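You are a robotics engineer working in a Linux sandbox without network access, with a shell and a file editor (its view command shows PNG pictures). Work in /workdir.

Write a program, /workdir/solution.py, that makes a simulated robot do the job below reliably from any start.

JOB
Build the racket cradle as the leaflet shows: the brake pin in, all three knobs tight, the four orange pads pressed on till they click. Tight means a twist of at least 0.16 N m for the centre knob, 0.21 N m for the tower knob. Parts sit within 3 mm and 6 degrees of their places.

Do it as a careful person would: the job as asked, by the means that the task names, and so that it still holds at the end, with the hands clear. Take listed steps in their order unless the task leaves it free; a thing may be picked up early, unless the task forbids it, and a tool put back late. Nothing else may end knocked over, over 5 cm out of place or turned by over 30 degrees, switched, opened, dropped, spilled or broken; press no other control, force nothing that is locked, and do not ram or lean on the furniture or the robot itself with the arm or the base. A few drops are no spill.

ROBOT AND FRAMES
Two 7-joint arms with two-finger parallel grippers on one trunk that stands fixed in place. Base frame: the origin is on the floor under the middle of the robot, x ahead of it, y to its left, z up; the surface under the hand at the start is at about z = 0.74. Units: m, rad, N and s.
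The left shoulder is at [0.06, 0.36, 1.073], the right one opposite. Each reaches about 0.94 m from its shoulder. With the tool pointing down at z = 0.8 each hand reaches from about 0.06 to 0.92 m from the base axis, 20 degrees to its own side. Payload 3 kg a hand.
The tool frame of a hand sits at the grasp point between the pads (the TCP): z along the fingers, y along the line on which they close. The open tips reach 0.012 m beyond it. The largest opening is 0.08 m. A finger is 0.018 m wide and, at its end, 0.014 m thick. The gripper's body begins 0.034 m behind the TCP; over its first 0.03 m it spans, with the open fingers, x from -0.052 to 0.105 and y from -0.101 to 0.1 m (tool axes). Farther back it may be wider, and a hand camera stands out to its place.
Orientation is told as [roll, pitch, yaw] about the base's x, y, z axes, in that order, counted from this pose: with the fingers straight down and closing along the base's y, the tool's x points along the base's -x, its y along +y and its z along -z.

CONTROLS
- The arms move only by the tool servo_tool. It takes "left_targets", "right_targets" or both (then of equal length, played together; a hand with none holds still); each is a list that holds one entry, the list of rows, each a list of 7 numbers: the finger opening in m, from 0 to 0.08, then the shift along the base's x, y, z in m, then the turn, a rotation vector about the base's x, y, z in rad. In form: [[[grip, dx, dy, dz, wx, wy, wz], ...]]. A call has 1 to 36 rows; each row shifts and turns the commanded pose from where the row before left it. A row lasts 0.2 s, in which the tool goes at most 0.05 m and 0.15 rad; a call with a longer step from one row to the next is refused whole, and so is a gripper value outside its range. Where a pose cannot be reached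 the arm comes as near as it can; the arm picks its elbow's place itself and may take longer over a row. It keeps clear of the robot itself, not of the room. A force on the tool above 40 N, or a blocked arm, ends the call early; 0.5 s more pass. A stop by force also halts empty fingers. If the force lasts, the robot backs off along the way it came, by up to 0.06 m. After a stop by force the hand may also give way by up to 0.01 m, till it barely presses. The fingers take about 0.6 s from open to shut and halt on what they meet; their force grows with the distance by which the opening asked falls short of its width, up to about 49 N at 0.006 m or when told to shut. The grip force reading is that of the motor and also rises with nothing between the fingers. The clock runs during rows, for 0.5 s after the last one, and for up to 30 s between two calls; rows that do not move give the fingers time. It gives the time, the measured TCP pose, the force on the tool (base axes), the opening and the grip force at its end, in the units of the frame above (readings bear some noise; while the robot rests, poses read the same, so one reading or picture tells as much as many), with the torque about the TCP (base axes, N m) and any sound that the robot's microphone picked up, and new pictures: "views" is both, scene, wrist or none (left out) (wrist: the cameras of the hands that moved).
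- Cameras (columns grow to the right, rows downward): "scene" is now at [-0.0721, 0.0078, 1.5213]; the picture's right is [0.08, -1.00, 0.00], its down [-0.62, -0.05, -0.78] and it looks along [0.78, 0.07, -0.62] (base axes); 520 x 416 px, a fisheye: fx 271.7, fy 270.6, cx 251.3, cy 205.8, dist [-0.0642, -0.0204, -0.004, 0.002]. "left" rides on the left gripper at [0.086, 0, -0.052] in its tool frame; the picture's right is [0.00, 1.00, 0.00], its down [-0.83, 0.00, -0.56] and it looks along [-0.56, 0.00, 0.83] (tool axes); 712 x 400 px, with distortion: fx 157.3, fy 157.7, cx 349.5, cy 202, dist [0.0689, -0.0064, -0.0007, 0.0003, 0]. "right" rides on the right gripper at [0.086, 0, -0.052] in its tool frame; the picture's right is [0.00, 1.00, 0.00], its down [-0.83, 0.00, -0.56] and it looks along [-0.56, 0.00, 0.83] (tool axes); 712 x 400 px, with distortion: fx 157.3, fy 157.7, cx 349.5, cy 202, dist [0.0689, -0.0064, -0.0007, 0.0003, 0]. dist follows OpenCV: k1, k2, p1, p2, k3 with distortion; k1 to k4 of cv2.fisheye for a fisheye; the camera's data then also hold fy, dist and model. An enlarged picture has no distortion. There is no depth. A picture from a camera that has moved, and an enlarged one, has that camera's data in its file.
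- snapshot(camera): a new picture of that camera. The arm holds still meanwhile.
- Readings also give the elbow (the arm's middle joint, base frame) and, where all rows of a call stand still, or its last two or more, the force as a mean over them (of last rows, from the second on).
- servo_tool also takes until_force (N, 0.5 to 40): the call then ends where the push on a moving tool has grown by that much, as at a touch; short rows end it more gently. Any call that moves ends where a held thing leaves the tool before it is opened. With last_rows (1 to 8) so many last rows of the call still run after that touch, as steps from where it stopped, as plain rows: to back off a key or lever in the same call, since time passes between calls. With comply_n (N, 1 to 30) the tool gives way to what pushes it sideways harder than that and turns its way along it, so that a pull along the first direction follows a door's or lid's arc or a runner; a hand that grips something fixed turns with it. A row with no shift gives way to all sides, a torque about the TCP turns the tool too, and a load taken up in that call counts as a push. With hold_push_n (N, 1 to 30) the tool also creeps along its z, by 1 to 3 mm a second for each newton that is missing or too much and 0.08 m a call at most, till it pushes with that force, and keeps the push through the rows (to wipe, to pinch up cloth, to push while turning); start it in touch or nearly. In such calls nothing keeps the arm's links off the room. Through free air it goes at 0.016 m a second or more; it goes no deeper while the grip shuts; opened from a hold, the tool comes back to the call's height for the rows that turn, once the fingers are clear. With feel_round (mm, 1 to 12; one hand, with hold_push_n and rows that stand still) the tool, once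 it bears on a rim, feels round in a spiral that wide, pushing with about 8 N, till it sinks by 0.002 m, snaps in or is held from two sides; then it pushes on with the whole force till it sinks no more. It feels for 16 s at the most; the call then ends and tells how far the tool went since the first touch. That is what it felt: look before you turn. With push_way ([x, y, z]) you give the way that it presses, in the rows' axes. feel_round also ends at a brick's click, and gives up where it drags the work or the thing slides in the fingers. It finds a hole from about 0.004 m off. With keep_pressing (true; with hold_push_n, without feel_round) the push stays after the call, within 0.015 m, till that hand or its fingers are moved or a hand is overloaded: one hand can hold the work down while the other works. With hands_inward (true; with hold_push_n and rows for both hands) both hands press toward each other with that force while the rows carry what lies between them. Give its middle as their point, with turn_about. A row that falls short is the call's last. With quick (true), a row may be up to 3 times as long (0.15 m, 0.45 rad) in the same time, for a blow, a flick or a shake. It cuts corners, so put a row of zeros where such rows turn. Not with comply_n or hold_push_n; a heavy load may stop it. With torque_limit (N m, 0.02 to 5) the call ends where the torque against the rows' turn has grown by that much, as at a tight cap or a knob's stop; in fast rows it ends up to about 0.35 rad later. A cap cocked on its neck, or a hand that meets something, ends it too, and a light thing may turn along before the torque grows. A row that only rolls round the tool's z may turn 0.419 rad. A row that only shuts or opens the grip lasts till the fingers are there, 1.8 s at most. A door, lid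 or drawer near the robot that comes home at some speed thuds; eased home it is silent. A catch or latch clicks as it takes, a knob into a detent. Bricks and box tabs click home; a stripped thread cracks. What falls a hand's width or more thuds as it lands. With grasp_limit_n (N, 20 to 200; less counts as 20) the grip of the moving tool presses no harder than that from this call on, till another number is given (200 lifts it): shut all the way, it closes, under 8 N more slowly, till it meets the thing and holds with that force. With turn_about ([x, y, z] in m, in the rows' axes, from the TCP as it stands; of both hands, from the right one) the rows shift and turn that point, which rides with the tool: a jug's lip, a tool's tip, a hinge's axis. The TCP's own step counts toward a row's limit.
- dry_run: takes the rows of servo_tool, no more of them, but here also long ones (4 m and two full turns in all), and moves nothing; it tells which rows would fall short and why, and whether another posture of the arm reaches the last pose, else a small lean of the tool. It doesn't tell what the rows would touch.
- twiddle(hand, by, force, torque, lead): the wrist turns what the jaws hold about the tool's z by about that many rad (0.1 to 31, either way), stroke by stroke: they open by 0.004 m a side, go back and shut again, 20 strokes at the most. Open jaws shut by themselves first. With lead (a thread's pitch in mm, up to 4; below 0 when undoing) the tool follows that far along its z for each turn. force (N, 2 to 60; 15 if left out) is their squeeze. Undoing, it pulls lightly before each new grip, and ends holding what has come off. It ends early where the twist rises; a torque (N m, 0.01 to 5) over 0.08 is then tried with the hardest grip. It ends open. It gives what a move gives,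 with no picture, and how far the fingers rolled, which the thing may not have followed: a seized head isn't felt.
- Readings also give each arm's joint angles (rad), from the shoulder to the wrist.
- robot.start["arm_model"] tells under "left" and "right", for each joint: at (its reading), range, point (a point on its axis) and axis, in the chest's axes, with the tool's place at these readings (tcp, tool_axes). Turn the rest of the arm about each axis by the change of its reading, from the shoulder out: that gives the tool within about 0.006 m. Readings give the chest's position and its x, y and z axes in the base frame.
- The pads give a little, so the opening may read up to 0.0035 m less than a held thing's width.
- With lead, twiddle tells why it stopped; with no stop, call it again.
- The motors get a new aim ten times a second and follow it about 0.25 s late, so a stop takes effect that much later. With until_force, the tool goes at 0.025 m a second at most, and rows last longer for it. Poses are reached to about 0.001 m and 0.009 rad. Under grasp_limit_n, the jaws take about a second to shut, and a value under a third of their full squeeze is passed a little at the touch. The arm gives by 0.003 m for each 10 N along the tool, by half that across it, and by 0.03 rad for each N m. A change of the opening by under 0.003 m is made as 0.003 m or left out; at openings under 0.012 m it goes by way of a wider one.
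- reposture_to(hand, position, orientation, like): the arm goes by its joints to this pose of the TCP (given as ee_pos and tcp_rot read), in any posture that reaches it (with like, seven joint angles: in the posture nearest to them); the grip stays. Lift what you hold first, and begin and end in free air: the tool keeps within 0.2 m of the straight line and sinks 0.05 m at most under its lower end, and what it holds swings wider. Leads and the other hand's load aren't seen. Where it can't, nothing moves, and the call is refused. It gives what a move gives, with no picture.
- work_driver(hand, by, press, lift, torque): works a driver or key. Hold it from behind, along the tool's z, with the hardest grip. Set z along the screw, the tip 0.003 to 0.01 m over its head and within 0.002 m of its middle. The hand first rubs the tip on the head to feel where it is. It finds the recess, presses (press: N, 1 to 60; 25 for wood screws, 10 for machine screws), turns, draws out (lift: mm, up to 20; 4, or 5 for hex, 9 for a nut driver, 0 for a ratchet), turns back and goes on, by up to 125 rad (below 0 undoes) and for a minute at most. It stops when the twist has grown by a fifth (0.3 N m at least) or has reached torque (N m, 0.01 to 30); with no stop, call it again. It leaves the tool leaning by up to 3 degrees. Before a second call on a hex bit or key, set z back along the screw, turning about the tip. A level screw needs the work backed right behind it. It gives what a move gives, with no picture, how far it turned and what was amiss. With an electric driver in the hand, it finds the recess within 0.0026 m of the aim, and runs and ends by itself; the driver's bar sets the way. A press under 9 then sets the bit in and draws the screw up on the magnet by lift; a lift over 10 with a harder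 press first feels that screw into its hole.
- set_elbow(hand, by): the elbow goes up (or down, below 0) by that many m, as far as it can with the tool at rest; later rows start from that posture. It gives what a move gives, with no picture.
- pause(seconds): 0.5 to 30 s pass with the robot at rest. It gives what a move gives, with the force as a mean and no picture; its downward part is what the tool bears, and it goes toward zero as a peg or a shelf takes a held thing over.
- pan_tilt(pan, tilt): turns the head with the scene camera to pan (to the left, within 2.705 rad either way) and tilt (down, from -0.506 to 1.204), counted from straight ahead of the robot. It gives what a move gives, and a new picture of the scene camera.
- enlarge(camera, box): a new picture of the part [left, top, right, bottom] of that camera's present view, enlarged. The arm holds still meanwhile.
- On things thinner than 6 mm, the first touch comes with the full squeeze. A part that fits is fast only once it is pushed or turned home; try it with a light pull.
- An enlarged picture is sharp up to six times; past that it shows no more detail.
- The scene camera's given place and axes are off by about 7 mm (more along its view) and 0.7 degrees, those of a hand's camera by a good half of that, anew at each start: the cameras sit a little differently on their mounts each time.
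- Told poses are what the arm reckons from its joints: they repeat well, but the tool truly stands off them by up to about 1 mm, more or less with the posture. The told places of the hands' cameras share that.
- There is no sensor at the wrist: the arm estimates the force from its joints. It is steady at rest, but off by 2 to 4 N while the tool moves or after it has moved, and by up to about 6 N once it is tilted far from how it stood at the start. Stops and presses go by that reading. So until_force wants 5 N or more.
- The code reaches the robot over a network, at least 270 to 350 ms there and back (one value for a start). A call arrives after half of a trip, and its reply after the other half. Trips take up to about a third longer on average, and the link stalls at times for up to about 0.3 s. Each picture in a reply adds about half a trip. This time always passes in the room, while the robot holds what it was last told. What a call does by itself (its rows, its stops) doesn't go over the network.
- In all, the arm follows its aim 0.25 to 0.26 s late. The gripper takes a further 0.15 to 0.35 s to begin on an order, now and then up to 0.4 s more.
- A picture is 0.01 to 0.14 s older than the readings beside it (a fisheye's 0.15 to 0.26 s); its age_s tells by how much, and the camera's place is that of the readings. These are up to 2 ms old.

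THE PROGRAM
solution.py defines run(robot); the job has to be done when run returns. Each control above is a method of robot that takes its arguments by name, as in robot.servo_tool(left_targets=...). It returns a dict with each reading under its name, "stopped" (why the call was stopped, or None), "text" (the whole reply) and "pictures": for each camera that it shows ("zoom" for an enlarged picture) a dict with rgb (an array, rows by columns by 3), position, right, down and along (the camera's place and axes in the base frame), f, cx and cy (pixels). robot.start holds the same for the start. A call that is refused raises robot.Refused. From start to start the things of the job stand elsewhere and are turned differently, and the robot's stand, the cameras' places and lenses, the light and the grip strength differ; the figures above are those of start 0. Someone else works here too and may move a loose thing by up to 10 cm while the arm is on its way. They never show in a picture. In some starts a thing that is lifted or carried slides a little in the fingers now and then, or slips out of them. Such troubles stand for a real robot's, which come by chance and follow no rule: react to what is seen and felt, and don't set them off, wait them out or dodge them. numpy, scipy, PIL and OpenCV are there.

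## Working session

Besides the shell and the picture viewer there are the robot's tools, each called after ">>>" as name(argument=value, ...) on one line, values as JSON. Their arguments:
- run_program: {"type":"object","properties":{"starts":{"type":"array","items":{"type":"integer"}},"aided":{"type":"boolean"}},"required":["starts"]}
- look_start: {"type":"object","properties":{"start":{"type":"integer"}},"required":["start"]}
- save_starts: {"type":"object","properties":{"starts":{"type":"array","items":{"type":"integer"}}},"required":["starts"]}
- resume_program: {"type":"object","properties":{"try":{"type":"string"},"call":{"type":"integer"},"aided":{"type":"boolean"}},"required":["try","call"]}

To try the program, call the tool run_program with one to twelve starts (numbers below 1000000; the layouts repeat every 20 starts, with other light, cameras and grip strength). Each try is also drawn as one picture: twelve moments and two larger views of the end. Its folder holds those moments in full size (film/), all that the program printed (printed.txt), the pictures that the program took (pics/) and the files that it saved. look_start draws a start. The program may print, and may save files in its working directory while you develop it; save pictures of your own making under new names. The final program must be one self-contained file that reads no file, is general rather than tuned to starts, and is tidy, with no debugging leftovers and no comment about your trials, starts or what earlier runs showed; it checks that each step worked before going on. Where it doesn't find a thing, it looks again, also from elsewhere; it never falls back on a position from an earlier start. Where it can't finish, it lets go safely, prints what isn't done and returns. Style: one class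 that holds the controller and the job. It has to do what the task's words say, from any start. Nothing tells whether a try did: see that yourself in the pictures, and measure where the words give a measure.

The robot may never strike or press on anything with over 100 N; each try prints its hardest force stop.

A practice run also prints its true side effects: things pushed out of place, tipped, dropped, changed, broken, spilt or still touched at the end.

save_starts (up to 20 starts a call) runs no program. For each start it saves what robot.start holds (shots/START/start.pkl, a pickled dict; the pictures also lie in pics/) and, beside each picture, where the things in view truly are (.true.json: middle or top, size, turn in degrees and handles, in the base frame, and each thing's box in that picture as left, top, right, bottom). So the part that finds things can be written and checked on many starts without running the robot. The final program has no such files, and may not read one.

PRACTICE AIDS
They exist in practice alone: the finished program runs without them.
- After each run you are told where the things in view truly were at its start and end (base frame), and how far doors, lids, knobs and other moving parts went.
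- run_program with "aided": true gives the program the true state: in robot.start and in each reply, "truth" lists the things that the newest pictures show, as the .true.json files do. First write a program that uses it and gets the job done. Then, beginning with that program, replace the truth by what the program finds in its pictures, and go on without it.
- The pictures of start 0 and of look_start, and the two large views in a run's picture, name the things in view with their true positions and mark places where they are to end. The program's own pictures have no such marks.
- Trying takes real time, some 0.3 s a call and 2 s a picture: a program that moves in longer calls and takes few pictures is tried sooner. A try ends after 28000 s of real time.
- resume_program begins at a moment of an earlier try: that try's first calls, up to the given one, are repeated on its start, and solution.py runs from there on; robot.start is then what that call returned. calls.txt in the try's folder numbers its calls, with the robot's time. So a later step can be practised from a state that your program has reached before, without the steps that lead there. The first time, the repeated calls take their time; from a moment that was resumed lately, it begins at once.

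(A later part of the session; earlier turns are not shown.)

```bash
cd /workdir; sed -n 1,420p src/f_job.py
```

```text
# ---------------------------------------------------------------------------------- the controller

HOMES = {'left': frame((330, 445, 1120), tool_axes(-QUARTER_TURN)), 'right': frame((300, -580, 1120), FINGERS_DOWN)}
SURE, PLAIN = 0.4, 0.62  # How well a picture must bear out a part to count at all, and to be beyond doubt.
LONGEST_STRETCH = 714.0
LAMP = np.array([-488.0, -181.0])  # The lamp's pole, from the table's near left corner.
REACH = {'tower knob': (365, 770), 'pad': (365, 820)}  # How near to a shoulder and how far from it these can be fastened.
TIGHT = 0.4
STROKE = 2.0
PITCH = 1.0


class CradleBuilder:
    """Holds what is known of the table, moves the arms and builds the cradle.

    A step that goes wrong raises RuntimeError; it is then tried afresh from a new look.
    """

    def __init__(self, robot):
        self.robot = robot
        self.readings = dict(robot.start)
        self.things = []
        self.bounds = np.array([(150, -900), (FAR, 900)])
        self.left, self.right = self.hands = [self.new_hand(name) for name in HOMES]
        self.busy = None
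        self.base = None
        self.cradle = []
        self.last_seen = {kind: [] for kind in PARTS}
        self.blanks = {kind: [] for kind in PARTS}
        self.clicks = 0
        self.doubts = []

    def new_hand(self, name):
        start = self.robot.start
        hand = Record(name=name, chain=arm_chain(start['arm_model'][name], start), opening=80.0, held=None, grasp=None,
                      held_width=0.0, bias=np.zeros(3), source=None, room=80.0, mount=np.eye(4), tint=TABLE_TINT,
                      home=HOMES[name], barred=[])
        picture = start['pictures'][name]
        axes = Rotation.from_matrix(np.transpose([picture['right'], picture['down'], picture['along']])).as_matrix()
        hand.camera = inverse(self.tool(hand)) @ frame(np.array(picture['position']) * 1000, axes)
        hand.lens = Record(f=picture['f'], axis=np.array([picture['cx'], picture['cy']]), bend=picture['dist'][:2],
                           size=np.array(picture['rgb'].shape[1::-1]))
        return hand

    # Readings and plain moves

    def call(self, control, **arguments):
        reply = getattr(self.robot, control)(**arguments)
        self.readings.update(reply)
        self.clicks += any(sound in str(reply.get('heard')) for sound in ('snap', 'click'))
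        return reply

    def tool(self, hand):
        axes = Rotation.from_euler('xyz', self.readings[f'{hand.name}_tcp_rot']).as_matrix() @ FINGERS_DOWN
        return frame(np.array(self.readings[f'{hand.name}_ee_pos']) * 1000, axes)

    def joints(self, hand):
        return np.array(self.readings[f'{hand.name}_joint angles'])

    def width(self, hand):
        return self.readings[f'{hand.name}_gripper_width'] * 1000

    def play(self, hand, poses, **options):
        """Moves the tool through the poses, one to a row, and returns the last reply."""
        poses = [self.tool(hand), *poses]
        rows = [np.r_[hand.opening / 1000, (b - a)[:3, 3] / 1000, rotvec(b[:3, :3] @ a[:3, :3].T)].tolist()
                for a, b in zip(poses, poses[1:])]
        for first in range(0, len(rows), 36):
            reply = self.call('servo_tool', **{f'{hand.name}_targets': [rows[first:first + 36]]}, **options)
            self.check_hold(hand, reply)
            if reply['stopped']:
                break
        return reply

    def move(self, hand, goal, step=20.0):
        """Moves straight through free air, unless the hand is as good as there."""
        miss = goal - self.tool(hand)
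        if norm(miss[:3, 3]) > 2.5 or np.abs(miss[:3, :3]).max() > 0.02:
            self.arrive(hand, goal, self.play(hand, poses_between(self.tool(hand), goal, step)))

    def swing_to(self, hand, goal, joints):
        """Goes to the goal by the joints, and ends with the elbow up; tells whether the robot agreed to."""
        angles = Rotation.from_matrix(goal[:3, :3] @ FINGERS_DOWN).as_euler('xyz')
        try:
            reply = self.call('reposture_to', hand=hand.name, position=(goal[:3, 3] / 1000).tolist(),
                              orientation=angles.tolist(), like=joints.tolist())
        except self.robot.Refused:
            return False
        self.check_hold(hand, reply)
        self.arrive(hand, goal, reply)
        return True

    def arrive(self, hand, goal, reply):
        if reply['stopped'] or norm((goal - self.tool(hand))[:3, 3]) > 15:
            hand.barred.append(goal)
            raise RuntimeError(f'the {hand.name} arm stopped: {reply["stopped"] or "it fell short"}')

    def feel_down(self, hand, goal, force=7.0, step=4.0):
        """Moves toward the goal until something is met, and tells how far above it the tool stopped."""
        self.play(hand, poses_between(self.tool(hand), goal, step=step), until_force=force)
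        return self.tool(hand)[2, 3] - goal[2, 3]

    def lift(self, hand, by):
        if stopped := self.play(hand, poses_between(self.tool(hand), shifted(self.tool(hand), by * UP), step=12))['stopped']:
            raise RuntimeError(f'the {hand.name} arm stopped: {stopped}')

    def draw_up(self, hand, by):
        """Lifts the held part gently; tells whether it came free."""
        poses = poses_between(self.tool(hand), shifted(self.tool(hand), by * UP), step=3)
        return not self.play(hand, poses, until_force=14)['stopped']

    def jaws(self, hand, opening, **options):
        hand.opening = float(opening)
        self.play(hand, [self.tool(hand)], **options)

    def check_hold(self, hand, reply):
        """If the part has left the fingers, notes where it has to be looked for."""
        if hand.held and (self.width(hand) < hand.held_width - 6 or 'left the tool' in (reply['stopped'] or '')):
            part, hand.held = hand.held, None
            self.last_seen[part.kind].append(self.tool(hand)[:3, 3])
            self.jaws(hand, hand.room)
            raise RuntimeError(f'the {part.kind} slipped out of the fingers')

    # Ways through the room

    def ground(self, margin, heights=None):
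        """The heights that a hand has to stay above."""
        return widened(height_map(self.things) if heights is None else heights, margin)

    def has_room(self, hand, posture, ground):
        """Tells whether the arm keeps off the table's things, the wall, the lamp, both shoulders and the other hand's home."""
        links = link_points(posture)
        points = np.vstack([links, apply(posture.tool, HAND_CORNERS)])
        (x, y, z), corner = points.T, self.bounds.diagonal()
        taken = (y > corner[1] - 20) | (norm(points[:, :2] - corner - LAMP) < 49)
        for other in self.hands:
            taken |= (norm((points - other.chain.points[1])[:, :2]) < (105 if other is hand else 140)) & (z < 1150)
        taken |= (z > 1085) & (x < 450) & (y < -450 if hand is self.left else y > 365)
        return not taken.any() and overlap(ground, links) < 3

    def reaches(self, hand, tool, ground):
        """Tells whether the arm has room for a pose, and has not already failed to get to one like it."""
        posture = not any(alike(tool, pose) for pose in hand.barred) and elbow_up(hand.chain, tool)
        return bool(posture) and self.has_room(hand, posture, ground)

    def outline_points(self, hand):
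        if hand.held:
            return np.vstack([hand_points(self.width(hand)), apply(hand.grasp, hand.held.shape.skin)])
        return hand_points(self.width(hand), hand.opening)

    def legs(self, hand, stops, ground):
        """The postures from stop to stop, or None.

        The first and the last leg are straight; those between go by the joints where the elbow would drift outward.
        """
        legs, joints = [], self.joints(hand)
        for index, (start, stop) in enumerate(zip([self.tool(hand), *stops], stops)):
            postures = follow(hand.chain, joints, poses_between(start, stop, 50, 0.25))
            clear = postures and (index == 0 or all(self.has_room(hand, posture, ground) for posture in postures))
            by_joints = 0 < index < len(stops) - 1 and not (clear and abs(postures[-1].joints[2]) < 0.35)
            if by_joints:
                end = elbow_up(hand.chain, stop, 0.08)
                count = end and int(np.abs(end.joints - joints).max() / 0.04) + 2
                postures = end and [posture_of(hand.chain, between) for between in np.linspace(joints, end.joints, count)]
                clear = end and all(self.has_room(hand, posture, ground) for posture in postures[count // 4::3])
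            if not clear:
                return None
            joints = postures[-1].joints
            legs.append(Record(stop=stop, postures=postures, by_joints=by_joints))
        return legs

    def route(self, hand, goal):
        """The lowest way to the goal, or None: up, then across and round in some order, then down."""
        a, b, points, ground = self.tool(hand), goal, self.outline_points(hand), self.ground(10)
        middle = (a[:3, 3] + b[:3, 3]) / 4 + np.r_[hand.chain.points[1, :2] + (450, 0), min(a[2, 3], b[2, 3])] / 2
        ways = [[a, b], [a, frame(b[:3, 3], a[:3, :3]), b], [a, frame(a[:3, 3], b[:3, :3]), b],
                [a, frame(middle, a[:3, :3]), frame(middle, b[:3, :3]), b], [a, frame(middle, FINGERS_DOWN), b]]
        levels = [8 + max(pose[2, 3] + overlap(ground, apply(pose, points)) for p, q in zip([a, *way], way)
                          for pose in poses_between(p, q, 12, 0.1)) for way in ways]
        for extra, index in itertools.product((0, 70), np.argsort(levels + 25 * np.arange(len(ways)))):
            level = levels[index] + extra
            for _ in range(4):
                legs = self.legs(hand, [raised(stop, level) for stop in ways[index]] + [goal], ground)
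                if not legs:
                    break
                lack = max([overlap(ground, apply(posture.tool, points)) + 8
                            for leg in legs if leg.by_joints for posture in leg.postures], default=0)
                if lack < 1:
                    return legs
                level = max(level, min(a[2, 3], b[2, 3])) + lack + 4
        return None

    def travel(self, hand, goal):
        """Takes the hand, and what it holds, over everything on the table to the goal."""
        if self.busy not in (None, hand):
            self.park(self.busy)
        self.busy = hand
        for leg in self.route(hand, goal) or [None]:
            if leg and not leg.by_joints:
                self.move(hand, leg.stop, 25 if leg.stop is goal or hand.held else 48)
            elif not (leg and (self.swing_to(hand, leg.stop, leg.postures[-1].joints) or self.lead_along(hand, leg))):
                hand.barred.append(goal)
                raise RuntimeError(f'the {hand.name} arm finds no way')
        if not hand.held and abs(self.width(hand) - hand.opening) > 2.5:
            self.jaws(hand, hand.opening)

    def lead_along(self, hand, leg):
        """Leads the tool in rows along a leg that was meant for the joints; tells whether the arm had room for that."""
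        stops, ground = [self.tool(hand)] + [posture.tool for posture in leg.postures[::-3][::-1]], self.ground(10)
        poses = [pose for a, b in zip(stops, stops[1:]) for pose in poses_between(a, b, 25)]
        postures = follow(hand.chain, self.joints(hand), poses)
        if not (postures and all(self.has_room(hand, posture, ground) for posture in postures[len(postures) // 4:])):
            return False
        self.arrive(hand, leg.stop, self.play(hand, poses))
        return True

    def park(self, hand):
        self.busy = hand
        self.travel(hand, hand.home)
        self.busy = None

    # Looking

    def picture(self, hand, point=None, radius=None):
        """An enlarged picture of the ball around a point, or of all that the hand's camera sees, once the arm is at rest."""
        self.check_hold(hand, self.call('pause', seconds=0.5))
        lens, tool = hand.lens, self.tool(hand)
        middle, half = lens.size / 2, lens.size / 2
        if point is not None:
            local = apply(inverse(tool @ hand.camera @ hand.mount), point + radius * np.r_[np.eye(3)[:2], -np.eye(3)[:2],
                                                                                           [0.5 * UP, -0.5 * UP]])
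            flat = np.clip(local[:, :2] / np.maximum(local[:, 2:], 5), -2, 2)
            square = np.minimum(norm(flat) ** 2, 5)[:, None]
            pixels = flat * (1 + lens.bend[0] * square + lens.bend[1] * square ** 2) * lens.f + lens.axis
            pixels = np.clip(pixels, 0, lens.size)
            half = half * np.clip((np.ptp(pixels, axis=0) / lens.size).max(), 1 / 6, 1)
            middle = np.clip((pixels.min(0) + pixels.max(0)) / 2, half, lens.size - half)
        corners = [round(float(edge)) for edge in (*(middle - half), *(middle + half))]
        view = view_of(self.call('enlarge', camera=hand.name, box=corners)['pictures']['zoom'], tool @ hand.camera, hand.mount)
        view.masks = colour_masks(view, hand.tint)
        view.screens = [Record(kind='hand', shape=hand_shape(self.width(hand)), pose=tool)]
        if hand.held:
            hand.held.pose = tool @ hand.grasp
            view.screens.append(hand.held)
        return view

    def look(self, hand, point, offset, radius):
        """Takes a picture of the ball around a point; with the other hand if this one is empty and can't get there."""
        for viewer in [hand] if hand.held else sorted(self.hands, key=lambda other: other is not hand):
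            tool = self.viewpoint(viewer, point, offset, radius)
            if tool is not None:
                self.travel(viewer, tool)
                return self.picture(viewer, point, radius)
        raise RuntimeError(f'the {hand.name} hand finds no place to look from')

    def viewpoint(self, hand, point, offset, radius):
        """The tool's pose that brings its camera as near to the offset from a point as the arm allows, or None."""
        ground, points, now = self.ground(10), self.outline_points(hand), self.tool(hand)
        inward = unit((hand.chain.points[1] + (400, 0, 0) - point) * (1, 1, 0))
        yaws = np.r_[np.arctan2(-now[1, 0], -now[0, 0]), np.arange(-12, 12) * np.pi / 12]
        options = []
        for yaw, tilt, back in itertools.product(yaws, (0, 0.3, -0.3), (0, 50, 110, 180, 260)):
            axes, eye = tool_axes(yaw, tilt), point + offset + back * inward
            tool = frame(eye - axes @ hand.camera[:3, 3], axes)
            across, down, along = (point - eye) @ axes @ hand.camera[:3, :3]
            high = np.arctan2(down, along) - np.arctan2(radius, norm(point - eye)) * 0.75
            if abs(across) < along and down < 0.15 * along and stretch(hand.chain, tool) < LONGEST_STRETCH:
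                turn = np.arccos(np.clip((np.trace(now[:3, :3].T @ axes) - 1) / 2, -1, 1))
                cost = 0.3 * turn + 2 * abs(tilt) + back / 50 + 8 * max(0, -0.9 - high) + self.effort(hand, tool)
                options.append((cost, tool))
        best = (np.inf, None)
        for cost, tool in sorted(options, key=lambda option: option[0])[:150]:
            rise = max(0, 12 + overlap(ground, apply(tool, points))) if cost < best[0] else BLOCKED
            if rise < 250 and cost + rise / 60 < best[0] and self.reaches(hand, shifted(tool, rise * UP), ground):
                best = (cost + rise / 60, shifted(tool, rise * UP))
        return best[1]

    def hand_near(self, point):
        return min(self.hands, key=lambda hand: norm((point - hand.chain.points[1])[:2]) - 120 * (hand is self.busy))

    def of(self, kind):
        return [thing for thing in self.things if thing.kind == kind]

    def loose(self, kind=None):
        return [thing for thing in self.things if thing.kind in PARTS and not thing.carrier and kind in (None, thing.kind)]

    def sure(self, kind):
        return [part for part in self.loose(kind) if part.score >= SURE]

    def without(self, *gone):
        return [thing for thing in self.things if not any(thing is other for other in gone)]

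    def notice(self, view, wanted=PARTS):
        """Follows the loose parts that the view shows, and looks for those that are not where they were."""
        for thing in self.loose():
            others = self.without(thing)
            if shown_share(view, thing, others) > 0.75:
                trials = [copied(thing), copied(thing)]
                slide(view, trials[1], 10, others)
                for trial in trials:
                    refine([view], trial, [4, 4, 0.4, 0.003, 0.003, 0.1], reaches_for(view, trial, 2.5), others)
                best = max(trials, key=lambda trial: rate([view], trial, others))
                thing.score, thing.pose = best.score, best.pose if best.score > SURE else thing.pose
        for least, kind in itertools.product((PLAIN, SURE), PARTS):
            if self.missing(kind) and (kind in wanted or least > SURE):
                known = self.without(*(thing for thing in self.loose() if thing.score < SURE))
                found = list(filter(self.credible, detect(view, kind, known, self.bounds + [[-20], [20]], least)))
                for shelf in known if wanted == [kind] and least == SURE else []:
                    if shelf.kind in ('bar', 'arm') and shelf.carrier and not found:
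                        found = list(filter(self.credible, detect_on(shelf, view, kind, known)))
                self.things += found
                ranked = sorted(self.loose(kind), key=lambda thing: thing.score)
                for thing in ranked[:max(0, len(self.of(kind)) - SHAPES[kind].count)]:
                    self.forget(thing)

    def missing(self, kind):
        return SHAPES[kind].count - len(self.of(kind)) + sum(thing.score < SURE for thing in self.loose(kind))

    def credible(self, find):
        """A faint find is not believed off the table, or where a close look has shown nothing of its kind."""
        spot = centre(find)
        on_table = (spot[:2] > self.bounds[0]).all() and (spot[:2] < self.bounds[1]).all()
        return find.score > PLAIN or on_table and all(norm(spot - blank) > 30 for blank in self.blanks[find.kind])

    def forget(self, part):
        self.things = self.without(part)
        self.last_seen[part.kind].append(centre(part))

    def overlook(self, point, offset=(-70, 0, 390), wanted=PARTS):
        view = self.look(self.hand_near(point), np.r_[point[:2], TABLE + 10], np.array(offset), 215)
        self.notice(view, wanted)
        return view

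    def search(self, kind):
        """Looks for the missing parts of a kind where they were last seen and on the trays; if none shows, everywhere."""
        likely, trays = [], [centre(tray) for tray in self.things if tray.kind in TRAYS]
        for place in [centre(part) for part in self.loose(kind) if part.score < SURE] + self.last_seen[kind][:-5:-1] + trays:
            likely += [place] if all(norm((place - other)[:2]) > 70 for other in likely) else []
        (near, right), (_, left) = self.bounds
        grid = [np.array([x, y, TABLE]) for x in np.arange(near + 100, 950, 190) for y in np.linspace(right + 130, left - 150, 6)]
        grid.sort(key=lambda place: min(norm(place - other) for other in likely))
        offsets = [(-70, 0, 340), (0, 110, 260), (0, -110, 260)]
        for index, (offset, place) in enumerate(itertools.product(offsets, likely + grid)):
            if not self.missing(kind) or index >= len(likely) and self.sure(kind):
                return
            with contextlib.suppress(RuntimeError):
                self.overlook(place, offset, [kind])
        if not self.sure(kind):
            raise LookupError(f'no {kind} is to be seen on the table')

    def inspect(self, hand, part):
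        """Measures a loose part in two close views; returns it, or the one of its kind that now lies there, or None."""
        kind, radius, point = part.kind, part.shape.radius, centre(part)
        height = max(150, 1.3 * radius + 40) * UP
        lying = 0.8 < lean(part.pose) < 2.4
        side = 75 * unit(part.pose[:3, 2] * (1, 1, 0)) if lying else 45 * unit(self.tool(hand)[:3, 1] * (1, 1, 0))
        views = [self.look(hand, point, height + side, radius + 60)]
        self.notice(views[0], [kind])
        others = self.without(part, *(thing for thing in self.loose(kind) if norm(centre(thing) - point) < 20))
        slide(views[0], part, 10, others)
        views.append(self.look(hand, point, height - side, radius + 60))
        around = point[:2] + [[-radius - 15], [radius + 15]]
        rivals = [part] + [rival for view in views for rival in detect(view, kind, others, around, 0.25)]
        best = max(rivals, key=lambda rival: settle(views, rival, others))
        if best.score < 0.3:
            self.things = others
            self.forget(part)
            self.blanks[kind].append(point)
            self.notice(views[1], [kind])
            return None
        if kind == 'pad':
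            find_hole_end(views, best)
            settle(views, best, others, 1.5)
        best.pose, best.score = grounded(best, others), max(best.score, SURE + 0.05)
        self.things = others + [best]
        return best

    def survey(self):
        """Finds the table, what stands on it and the parts, and calibrates both cameras."""
        views = []
        for hand, place in ((self.right, (400, -300, 1110)), (self.left, (400, 200, 1110))):
            self.travel(hand, frame(place, FINGERS_DOWN))
            views.append(self.picture(hand))
            self.take_tint(hand, views[-1], np.array([(450, -450), (950, 450)]))
        self.base = self.find_fixture('base', views, self.bounds)
        self.cradle.append(self.base)
        self.bounds, middle = table_bounds(views, self.base), centre(self.base)
        trays = [self.find_fixture(kind, views, np.where(keep, self.bounds, middle[1]))
                 for kind, keep in zip(TRAYS, ([[1, 0], [1, 1]], [[1, 1], [1, 0]]))]
        self.find_rear()
        for hand, tray in zip(self.hands, trays):
            self.calibrate(hand, tray)
        self.find_rear()

    def take_tint(self, hand, view, bounds):
        hand.tint = table_tint(view, bounds, self.things)
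        view.masks = colour_masks(view, hand.tint)

    def find_rear(self):
        """Finds the bar and the leaflet behind the base; if the leaflet doesn't show, all room behind the bar is shunned."""
        middle, others, bars, leaflets = centre(self.base), self.without(*self.of('bar'), *self.of('leaflet')), [], []
        bounds = np.array([(middle[0] + 130, self.bounds[0, 1]), self.bounds[1]])
        for hand, side in ((self.left, 0), (self.right, -60), (self.left, 160), (self.right, -220)):
            view = self.look(hand, middle + (150, 0, -30), np.array([-150, side, 400]), 330)
            bars = detect(view, 'bar', others, self.bounds, SURE)[:1] or bars
            leaflets += find_leaflet(view, others + bars, bounds) if bars else []
            if any(leaflet.score > 0.88 for leaflet in leaflets):
                break
        behind = thing_of('leaflet', frame(bars[0].pose[:3, 3] + 85 * X if bars else self.base.pose[:3, 3] + 280 * X))
        self.things = others + bars + [max(leaflets + [behind], key=lambda leaflet: leaflet.score)]

    def find_fixture(self, kind, views, bounds):
        """Takes the best match in the views; while there is none, looks from further places."""
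        views = list(views)
        for place in [(560, 100, 1110), (560, -250, 1110), (560, 380, 1110), None]:
            found = [thing for view in views for thing in detect(view, kind, self.without(*self.of(kind)), bounds, 0.35)]
            if found:
                self.things.append(max(found, key=lambda thing: thing.score))
                return self.things[-1]
            if place:
```

```bash
cd /workdir; sed -n 420,780p src/f_job.py
```

```text
            if place:
                hand = self.hand_near(np.array(place))
                self.travel(hand, frame(place, FINGERS_DOWN))
                views = [self.picture(hand)]
        raise LookupError(f'the {kind} is not to be seen')

    def calibrate(self, hand, tray):
        """Finds how the camera sits on the hand from the parts on a tray, seen with the hand turned several ways."""
        wanted = [kind for kind in PARTS if (kind in ('arm', 'support')) == (hand is self.left) and kind != 'bar']
        first = self.look(hand, centre(tray), np.array([-70, 0, 390]), 215)
        self.take_tint(hand, first, self.bounds)
        settle([first], tray, self.things, 10)
        self.notice(first, wanted)
        marks = [thing for thing in self.loose() if thing.kind in wanted and thing.score > 0.5 and lean(thing.pose) < 0.1]
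        for mark in marks:
            mark.pose = resting(mark.shape, rot(0, 0, heading(mark.pose)), centre(mark), self.things)
        middle, ground, views = np.r_[min(centre(tray)[0], 720), centre(tray)[1], TABLE], self.ground(10), [first]
        for x, y, yaw in ((-60, 0, -1.7), (-25, -45, 0), (85, 45, 0), (0, 0, 1.7), (-70, 0, 1.9)):
            pose = frame(middle + (x, y, 160), tool_axes(yaw))
            if self.reaches(hand, pose, ground):
                self.travel(hand, pose)
                views.append(self.picture(hand, middle, 135))
        sightings = [sighting(view, mark, self.things) for view in views for mark in marks]
        hand.mount = fit_mount([seen for seen in sightings if seen], marks, hand.mount)
        first.pose = first.told @ hand.mount
        settle([first], tray, self.things, 8)
        self.notice(first, wanted)

    # Planning

    def plan(self, part, seats, slack, others=None, grips=None):
        """The cheapest way for one hand to take the part to one of the seats, or None.

        The hand may let go up to slack mm above the seat where it has no room further down.
        """
        heights = height_map(self.without(part) if others is None else others)
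        grips = grips_of(part, HOLDS[part.kind], heights) if grips is None else grips
        if not grips:
            return None
        takes = np.array([grip.tool for grip in grips])
        puts = seats[None] @ (inverse(part.pose) @ takes)[:, None]
        turns = np.arccos(np.clip(((seats * part.pose)[:, :3, :3].sum((1, 2)) - 1) / 2, -1, 1))
        awkward = (np.array([[grip.cost] for grip in grips]) + 0.1 * turns + 0.6 * slant(puts) ** 2
                   + 2 * np.maximum(-puts[..., 2, 0] - 0.3, 0))
        costs = np.array([awkward + self.effort(hand, puts) + self.effort(hand, takes)[:, None] + 0.2 * (hand is not self.busy)
                          for hand in self.hands])
        grounds = [self.ground(margin, heights) for margin in (5, 2)]
        known = {}

        def room(side, tool, grip, least):
            """How far the hand must stay above the pose, and what that costs; None if it can't get there."""
            key = side, grip.opening, grip.width, least, (np.round(tool, 2) + 0).tobytes()
            if key not in known:
                points = apply(tool, hand_points(grip.opening, grip.width))
                rises = [max(0, 1.2 + overlap(ground, points)) for ground in grounds]
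                cost, rise = min((0.6 * index + 0.08 * rise + BLOCKED * (rise > least), rise) for index, rise in enumerate(rises))
                fits = cost < BLOCKED and all(self.reaches(self.hands[side], shifted(tool, up * UP), grounds[0])
                                              for up in (rise, 70))
                known[key] = (cost, rise) if fits else None
            return known[key]

        best = None
        for index in np.argsort(costs, axis=None)[:4000]:
            side, which, seat = np.unravel_index(index, costs.shape)
            cost, grip = costs[side, which, seat], grips[which]
            if cost > (best.cost - 0.05 if best else BLOCKED) or len(known) > 500:
                break
            end = room(side, puts[which, seat], grip, slack)
            if end and (not best or cost + end[0] < best.cost) and room(side, grip.tool, grip, 2):
                best = Record(cost=cost + end[0], hand=self.hands[side], grip=grip, seat=seats[seat], early=end[1])
        return best

    @staticmethod
    def effort(hand, tools):
        """A cost for poses far out or with the camera turned away from the shoulder; huge where out of reach."""
        reach = stretch(hand.chain, tools)
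        facing = (unit((hand.chain.points[1] - tools[..., :3, 3])[..., :2]) * unit(tools[..., :2, 0])).sum(-1)
        barred = (reach > LONGEST_STRETCH) | (slant(tools) > 1.65)
        return np.maximum(reach - 660, 0) / 60 + 0.15 * np.arccos(np.clip(facing, -1, 1)) + 2 * BLOCKED * barred

    def in_reach(self, grips):
        ground = self.ground(5)
        return [grip for grip in grips if any(self.effort(hand, grip.tool) < BLOCKED and self.reaches(hand, grip.tool, ground)
                                              for hand in self.hands)]

    def free_places(self, part, axes, shunned=None):
        """Poses with these axes in which the part lies level and clear, on a tray or between the two.

        Those come first that are near the part, roomy, within both arms' reach and out of the cradle's way.
        """
        others = self.without(part)
        heights = height_map(others)
        high, low = widened(heights, 12), -widened(-heights, 6)
        left, right = (centre(self.of(kind)[0]) for kind in TRAYS)
        spots = np.stack(np.meshgrid(np.arange(self.bounds[0, 0] + 50, 860, 20), np.arange(right[1] - 80, left[1] + 81, 20),
                                     TABLE), -1).reshape(-1, 3)
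        x, y, _ = spots.T
        spots = spots[((x < left[0] + 150) | (y < left[1] - 150)) & ((x < right[0] + 150) | (y > right[1] + 150))]
        reach = np.array([norm((spots - hand.chain.points[1])[:, :2]) for hand in self.hands])
        outside = (np.abs(apply(inverse(self.base.pose), spots)[:, :2]) - (260, 170)).max(1)
        crowding = sum(np.clip(under(widened(heights, room), spots) - TABLE - 12, 0, 50) for room in (40, 70, 100))
        costs = (norm(spots - centre(part)) + 3 * np.maximum(reach.max(0) - 740, 0) + 5 * np.maximum(340 - reach.min(0), 0)
                 + 2 * crowding + (1 if shunned is None else 6) * np.maximum(-outside, 0))
        footprint, chosen = (part.shape.skin - part.shape.middle) @ axes.T, []
        for spot in spots[np.argsort(costs)]:
            points = spot + footprint
            if (all(norm((spot - centre(other))[:2]) > 60 for other in chosen) and points[:, 0].min() > self.bounds[0, 0] + 30
                    and under(high, points).max() < min(under(low, points).min() + 1, TABLE + 10)
                    and (shunned is None or norm(spot - shunned) > 120 + part.shape.radius)):
                chosen.append(copied(part, pose=resting(part.shape, axes, spot, others)))
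                if len(chosen) == 8:
                    break
        return [other.pose for other in chosen]

    def stopover(self, part, onward, shunned=None):
        """A plan that puts the part down on the table, or None; onward gives the cost of going on from there."""
        shape, others = part.shape, self.without(part)
        grips = self.in_reach(grips_of(part, all_holds(part.kind), height_map(others)))
        roll = rot(0, 0, np.arctan2(*part.pose[2, :2]) if is_round(part.kind) and 0.25 < lean(part.pose) < 2.9 else 0)
        turns, found = likenesses(part.kind)[:, :3, :3], []
        rests = [(rest, period) for rest, period in shape.rests if part.kind != 'pin' or abs(rest[2, 2]) < 0.01]
        for rest, period in rests if grips else []:
            ranks = [enumerate(self.free_places(part, rot(0, 0, yaw) @ rest, shunned))
                     for yaw in np.arange(0, max(period, 0.1), np.pi / 6)]
            for rank, place in sorted(itertools.chain(*ranks), key=lambda ranked: ranked[0]):
                there = copied(part, pose=place)
                for tips in [] if alike(place, part.pose) else ([(0, 0, 0)], 0.27 * np.r_[np.eye(3)[:2], -np.eye(3)[:2]]):
                    places = [resting(shape, place[:3, :3] @ rot(*tip) @ roll @ turn, centre(there), others)
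                              for tip in tips for turn in turns]
                    plan = self.plan(part, np.array(places), 5, grips=grips)
                    if plan:
                        found += [(cost + plan.cost + 0.2 * rank + 0.3 * len(tips), plan)
                                  for cost in [onward(there)] if cost < BLOCKED]
                        break
                if len(found) > 5:
                    break
            if found:
                return min(found, key=lambda option: option[0])[1]
        return None

    def cost_of(self, part, seats, others):
        plan = self.plan(part, seats, FITS[part.kind].slack, others)
        return plan.cost if plan else BLOCKED

    def foreseen(self, count):
        """The cradle as it will stand after so many steps."""
        cradle = list(self.cradle)
        for kind, carrier, seat in STEPS[len(cradle):count]:
            cradle.append(thing_of(kind, cradle[carrier].pose @ seat))
        return cradle

    def access(self, part):
        """The cost of taking a loose part past the fixtures and the cradle, as that will stand when the part is due."""
        cradle = self.foreseen(max(index for index, step in enumerate(STEPS) if step[0] == part.kind))
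        return self.cost_of(part, part.pose[None], cradle + [thing for thing in self.things if thing.kind in FIXTURES])

    def hindrances(self, part):
        """The loose parts that leave the hand less room to take this one, the worst first."""
        def grips_without(*gone):
            return len(self.in_reach(grips_of(part, all_holds(part.kind), height_map(self.without(part, *gone)))))

        near = [thing for thing in self.loose() if thing is not part and thing.kind != 'bar'
                and norm(centre(thing) - centre(part)) < thing.shape.radius + part.shape.radius + 110]
        gains = [grips_without(thing) - grips_without(*(other for other in near if other is not thing)) for thing in near]
        least = grips_without() - grips_without(*near)
        return [near[index] for index in np.argsort(gains)[::-1] if gains[index] > least]

    def haul(self, bar, seats):
        """A plan that slides the bar by a pair of its rods to where it can be taken by its middle, or None."""
        others, found = self.without(bar), []
        ground = self.ground(8, height_map(others))
        grips = grips_of(bar, ROD_HOLDS, height_map(others))
        for x, y, turn in itertools.product(range(-15, -136, -20), (0, 25, -25, 50, -50), (0, 0.12, -0.12, 0.25, -0.25)):
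            place = shifted(turned(bar.pose, turn * UP, centre(bar)), (x, y, 0))
            if all(overlap(ground, apply(pose, bar.shape.skin)) < 1 for pose in poses_between(bar.pose, place, 10, 0.05)):
                plan = self.plan(bar, place[None], 1, grips=grips)
                onward = self.cost_of(copied(bar, pose=place), seats, others) if plan else BLOCKED
                if onward < BLOCKED:
                    found.append((0.5 * plan.cost + onward + np.hypot(x, y) / 150 + abs(turn), plan))
        return min(found, key=lambda option: option[0])[1] if found else None

    def base_shift(self):
        """A plan for the least slide of the base that brings the seats of knobs and pads within reach; None if they are."""
        base, heights = self.base, height_map(self.without(self.base))
        late = [thing for thing in self.foreseen(len(STEPS)) if thing.kind in REACH]
        seats = apply(inverse(base.pose), np.array([thing.pose[:3, 3] for thing in late]))
        nearest, farthest = np.transpose([REACH[thing.kind] for thing in late])

        def excess(pose):
            spans = np.array([norm((apply(pose, seats) - hand.chain.points[1])[:, :2]) for hand in self.hands])
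            return max(0, np.maximum(nearest - spans, spans - farthest).min(0).max())

        if excess(base.pose) < 12:
            return None
        ground, grips, options = self.ground(8, heights), grips_of(base, BOSS_HOLDS, heights), []
        for x, y, turn in itertools.product(range(-56, 57, 14), range(-42, 43, 14), np.linspace(-1.2, 1.2, 25)):
            place = shifted(turned(base.pose, turn * UP, centre(base)), (x, y, 0))
            if place[0, 3] > self.bounds[0, 0] + 90 and excess(place) < excess(base.pose) - 8:
                options.append((excess(place) / 8 + (np.hypot(x, y) / 45) ** 2 + (turn / 0.45) ** 2, place))
        for _, place in sorted(options, key=lambda option: option[0]):
            if all(overlap(ground, apply(pose, base.shape.skin)) < 1 for pose in poses_between(base.pose, place, 10, 0.08)):
                if plan := self.plan(base, place[None], 1, grips=grips):
                    return plan
        return None

    def touches(self, part, ground):
        """The poses in which the shut fingertips of a hand can bear on the top of a part, the most upright first."""
        own, points, found = height_map([part]), hand_points(0), []
        spots = {tuple(apply(part.pose, point).round()) for point, _, _ in all_holds(part.kind)[:3]}
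        for tilt, spot, yaw in itertools.product((0, 0.35, -0.35, 0.7, -0.7), sorted(spots), np.arange(24) * np.pi / 12):
            tool = frame(spot, tool_axes(yaw, tilt))
            tool = shifted(tool, overlap(own, apply(tool, points[points[:, 2] > 11])) * UP)
            if overlap(own, apply(tool, points)) < 0.5 and overlap(ground, apply(tool, points)) < -3:
                found += [(hand, tool) for hand in self.hands
                          if self.effort(hand, tool) < BLOCKED and self.reaches(hand, tool, ground)]
        return found

    def outlets(self, part):
        """The straight slides that are free and bring a part to where it can be gripped, the shortest first."""
        others, skin = self.without(part), apply(part.pose, part.shape.skin)
        heights = height_map(others)
        low = height_map([thing for thing in others if apply(thing.pose, thing.shape.corners)[:, 2].min() < skin[:, 2].max()])
        for length, way in itertools.product((40, 70, 110, 150), np.c_[circle(1, count=16), np.zeros(16)]):
            spot = centre(part) + length * way
            there = copied(part, pose=resting(part.shape, part.pose[:3, :3], spot, others))
            if (np.abs(spot[:2] - self.bounds.mean(0)) < np.ptp(self.bounds, axis=0) / 2 - 50).all() and all(
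                    overlap(low, skin + step * way) < 2.5 for step in range(10, length + 1, 10)):
                if len(self.in_reach(grips_of(there, all_holds(part.kind), widened(heights, 12)))) > 1:
                    yield length * way

    # Handling

    def grip(self, part, plan):
        """Grips the part as planned, after a last look at it from between the fingers."""
        hand, grip = plan.hand, plan.grip
        hand.opening = grip.opening
        clearance = 10 + overlap(self.ground(6), apply(grip.tool, hand_points(grip.opening)))
        self.travel(hand, shifted(grip.tool, max(55, clearance) * UP))
        view, others, seen = self.picture(hand, centre(part), part.shape.radius + 15), self.without(part), copied(part)
        slide(view, seen, 6, others)
        refine([view], seen, [2, 2, 0.5, 0.001, 0.001, 0.001], reaches_for(view, seen, 1.5), others)
        found = agreement(view, seen, others) > 0.25
        if not found and shown_share(view, seen, others) > 0.3:
            part.score = 0.0
            raise RuntimeError(f'the {part.kind} has moved')
        correction = (centre(seen) - centre(part)) * (1, 1, 0) * found
        goal, part.pose = shifted(grip.tool, correction), shifted(part.pose, correction)
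        if self.feel_down(hand, shifted(goal, 10 * UP), step=5) > 2.5 or self.feel_down(hand, goal, step=2.5) > 3:
            self.lift(hand, 50)
            raise RuntimeError(f'the fingers met something on their way to the {part.kind}')
        self.jaws(hand, 0, grasp_limit_n=20 if part.kind in SOFT else 200)
        if not -(8 if part.kind in SOFT else 5.5) < self.width(hand) - grip.width < 2.5:
            if self.width(hand) < 2:
                self.blanks[part.kind].append(centre(part))
                self.forget(part)
            self.jaws(hand, grip.opening)
            self.lift(hand, 50)
            raise RuntimeError(f'the fingers missed the {part.kind}')
        grasp = inverse(self.tool(hand)) @ part.pose
        line = grasp[:3, :3] @ part.pose[:3, :3].T @ goal[:3, 1]
        grasp = turned(grasp, swing(line, Y), apply(grasp, grip.point))
        hand.grasp = shifted(grasp, -apply(grasp, grip.point)[1] * Y)
        hand.held, hand.held_width, hand.room = part, self.width(hand), grip.opening
        self.things, hand.source, hand.bias = others, part.pose, np.zeros(3)

    def take(self, part, plan):
        self.grip(part, plan)
        self.measure_grasp(plan.hand, (0.7, 0.7, 0.35))
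        if not self.draw_up(plan.hand, 15):
            self.let_go(plan.hand)
            raise RuntimeError(f'the {part.kind} is caught')

    def drag(self, part, plan):
        """Slides the part over the table to its planned place."""
        hand, motion = plan.hand, plan.seat @ inverse(part.pose)
        self.grip(part, plan)
        poses = poses_between(self.tool(hand), motion @ self.tool(hand), 4, 0.02)
        self.play(hand, [shifted(pose, UP) for pose in poses], until_force=30)
        self.let_go(hand)

    def coax(self, part):
        """Slides a part that no grip can get at into the open, under the fingertips; tells whether there was a way to."""
        ground, points = self.ground(3, height_map(self.without(part))), hand_points(0)
        touches = self.touches(part, ground)
        for shift, (hand, tool) in itertools.product(self.outlets(part) if touches else [], touches):
            poses = poses_between(tool, shifted(tool, shift), 5)
            if all(overlap(ground, apply(pose, points)) < -3 for pose in poses) and self.reaches(hand, poses[-1], ground):
                hand.opening = 0
                self.travel(hand, shifted(tool, 20 * UP))
                self.feel_down(hand, shifted(tool, -4 * UP), force=6, step=1.5)
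                start = shifted(self.tool(hand), -3 * UP)
                self.play(hand, [start, *poses_between(start, shifted(start, shift), 5)], until_force=25)
                self.lift(hand, 30)
                part.pose = resting(part.shape, part.pose[:3, :3], centre(part) + shift, self.without(part))
                self.overlook(centre(part), wanted=[part.kind])
                return True
        return False

    def let_go(self, hand, away=45):
        """Opens the fingers and lifts them clear; the part is taken to stay where it was held."""
        part, hand.held = hand.held, None
        part.pose = self.tool(hand) @ hand.grasp
        self.things.append(part)
        self.jaws(hand, hand.room)
        self.lift(hand, away)
        return part

    def measure_grasp(self, hand, doubt=(0.3, 0.7, 4)):
        """Finds how the part sits in the fingers now; doubt tells how far it may have moved: level, between the pads, down.

        The picture is sure of the part's direction, but hardly of its distance: that follows mostly from the doubts.
        """
        part = hand.held
        view = self.picture(hand, apply(self.tool(hand) @ hand.grasp, part.shape.middle), min(part.shape.radius + 8, 110))
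        view.screens, tool = view.screens[:1], self.tool(hand)
        pose = fit_held(view, copied(part, pose=tool @ shifted(hand.grasp, hand.bias)), tool, self.things)
        if pose is not None:
            seen, down = inverse(tool) @ pose, downward(tool[:3, 1]) @ tool[:3, :3]
            way = unit(apply(seen, part.shape.middle) - hand.camera[:3, 3])
            axes = np.array([cross(Y, down), Y, down]) / np.array(doubt)[:, None]
            slope, miss = axes @ way, axes @ (seen @ inverse(hand.grasp))[:3, 3]
            hand.bias = way * np.clip((slope @ miss + 0.1 * way @ hand.bias) / (slope @ slope + 0.1), -5, 5)
            hand.grasp = shifted(seen, -hand.bias)

    def put_down(self, part, plan):
        """Takes the part to a place on the table."""
        hand = plan.hand
        self.take(part, plan)
        self.travel(hand, shifted(plan.seat @ inverse(hand.grasp), 30 * UP))
        self.measure_grasp(hand)
        self.set_down(hand, shifted(plan.seat, plan.early * UP))

    def set_down(self, hand, pose):
        goal = pose @ inverse(hand.grasp)
        floor = overlap(self.ground(2), apply(goal, hand_points(hand.room, hand.held_width)))
        self.feel_down(hand, shifted(goal, max(8, floor + 1) * UP), step=5)
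        self.feel_down(hand, shifted(goal, max(-1, floor + 0.5) * UP), force=6, step=1.5)
        self.let_go(hand)

    def carry_along(self, thing, pose):
        """Gives a thing of the cradle a new pose, and moves all that sits on it."""
        for other in self.things:
            if other.carrier is thing:
                self.carry_along(other, pose @ inverse(thing.pose) @ other.pose)
        thing.pose = pose

    def track(self, view, thing, doubt):
        """Measures a thing of the cradle anew, if the view bears it out."""
        others, trials = self.without(thing), []
        height, tilt = (0.1, 0.003) if thing.kind == 'arm' else (0.02, 2e-4)
        for turn in (0, 0.04, -0.04, 0.08, -0.08, 0.13, -0.13) if doubt > 3 else (0,):
            trial = copied(thing, pose=turned(thing.pose, turn * UP, centre(thing)))
            if doubt > 3:
                slide(view, trial, 2 * doubt, others)
            refine([view], trial, [doubt, doubt, height, tilt, tilt, doubt / 120], reaches_for(view, trial, doubt + 1), others)
            trials.append((agreement(view, trial, others) - 0.2 * abs(turn), trial.pose))
        score, pose = max(trials, key=lambda trial: trial[0])
        if score > 0.35:
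            self.carry_along(thing, pose)
        return score > 0.35
```

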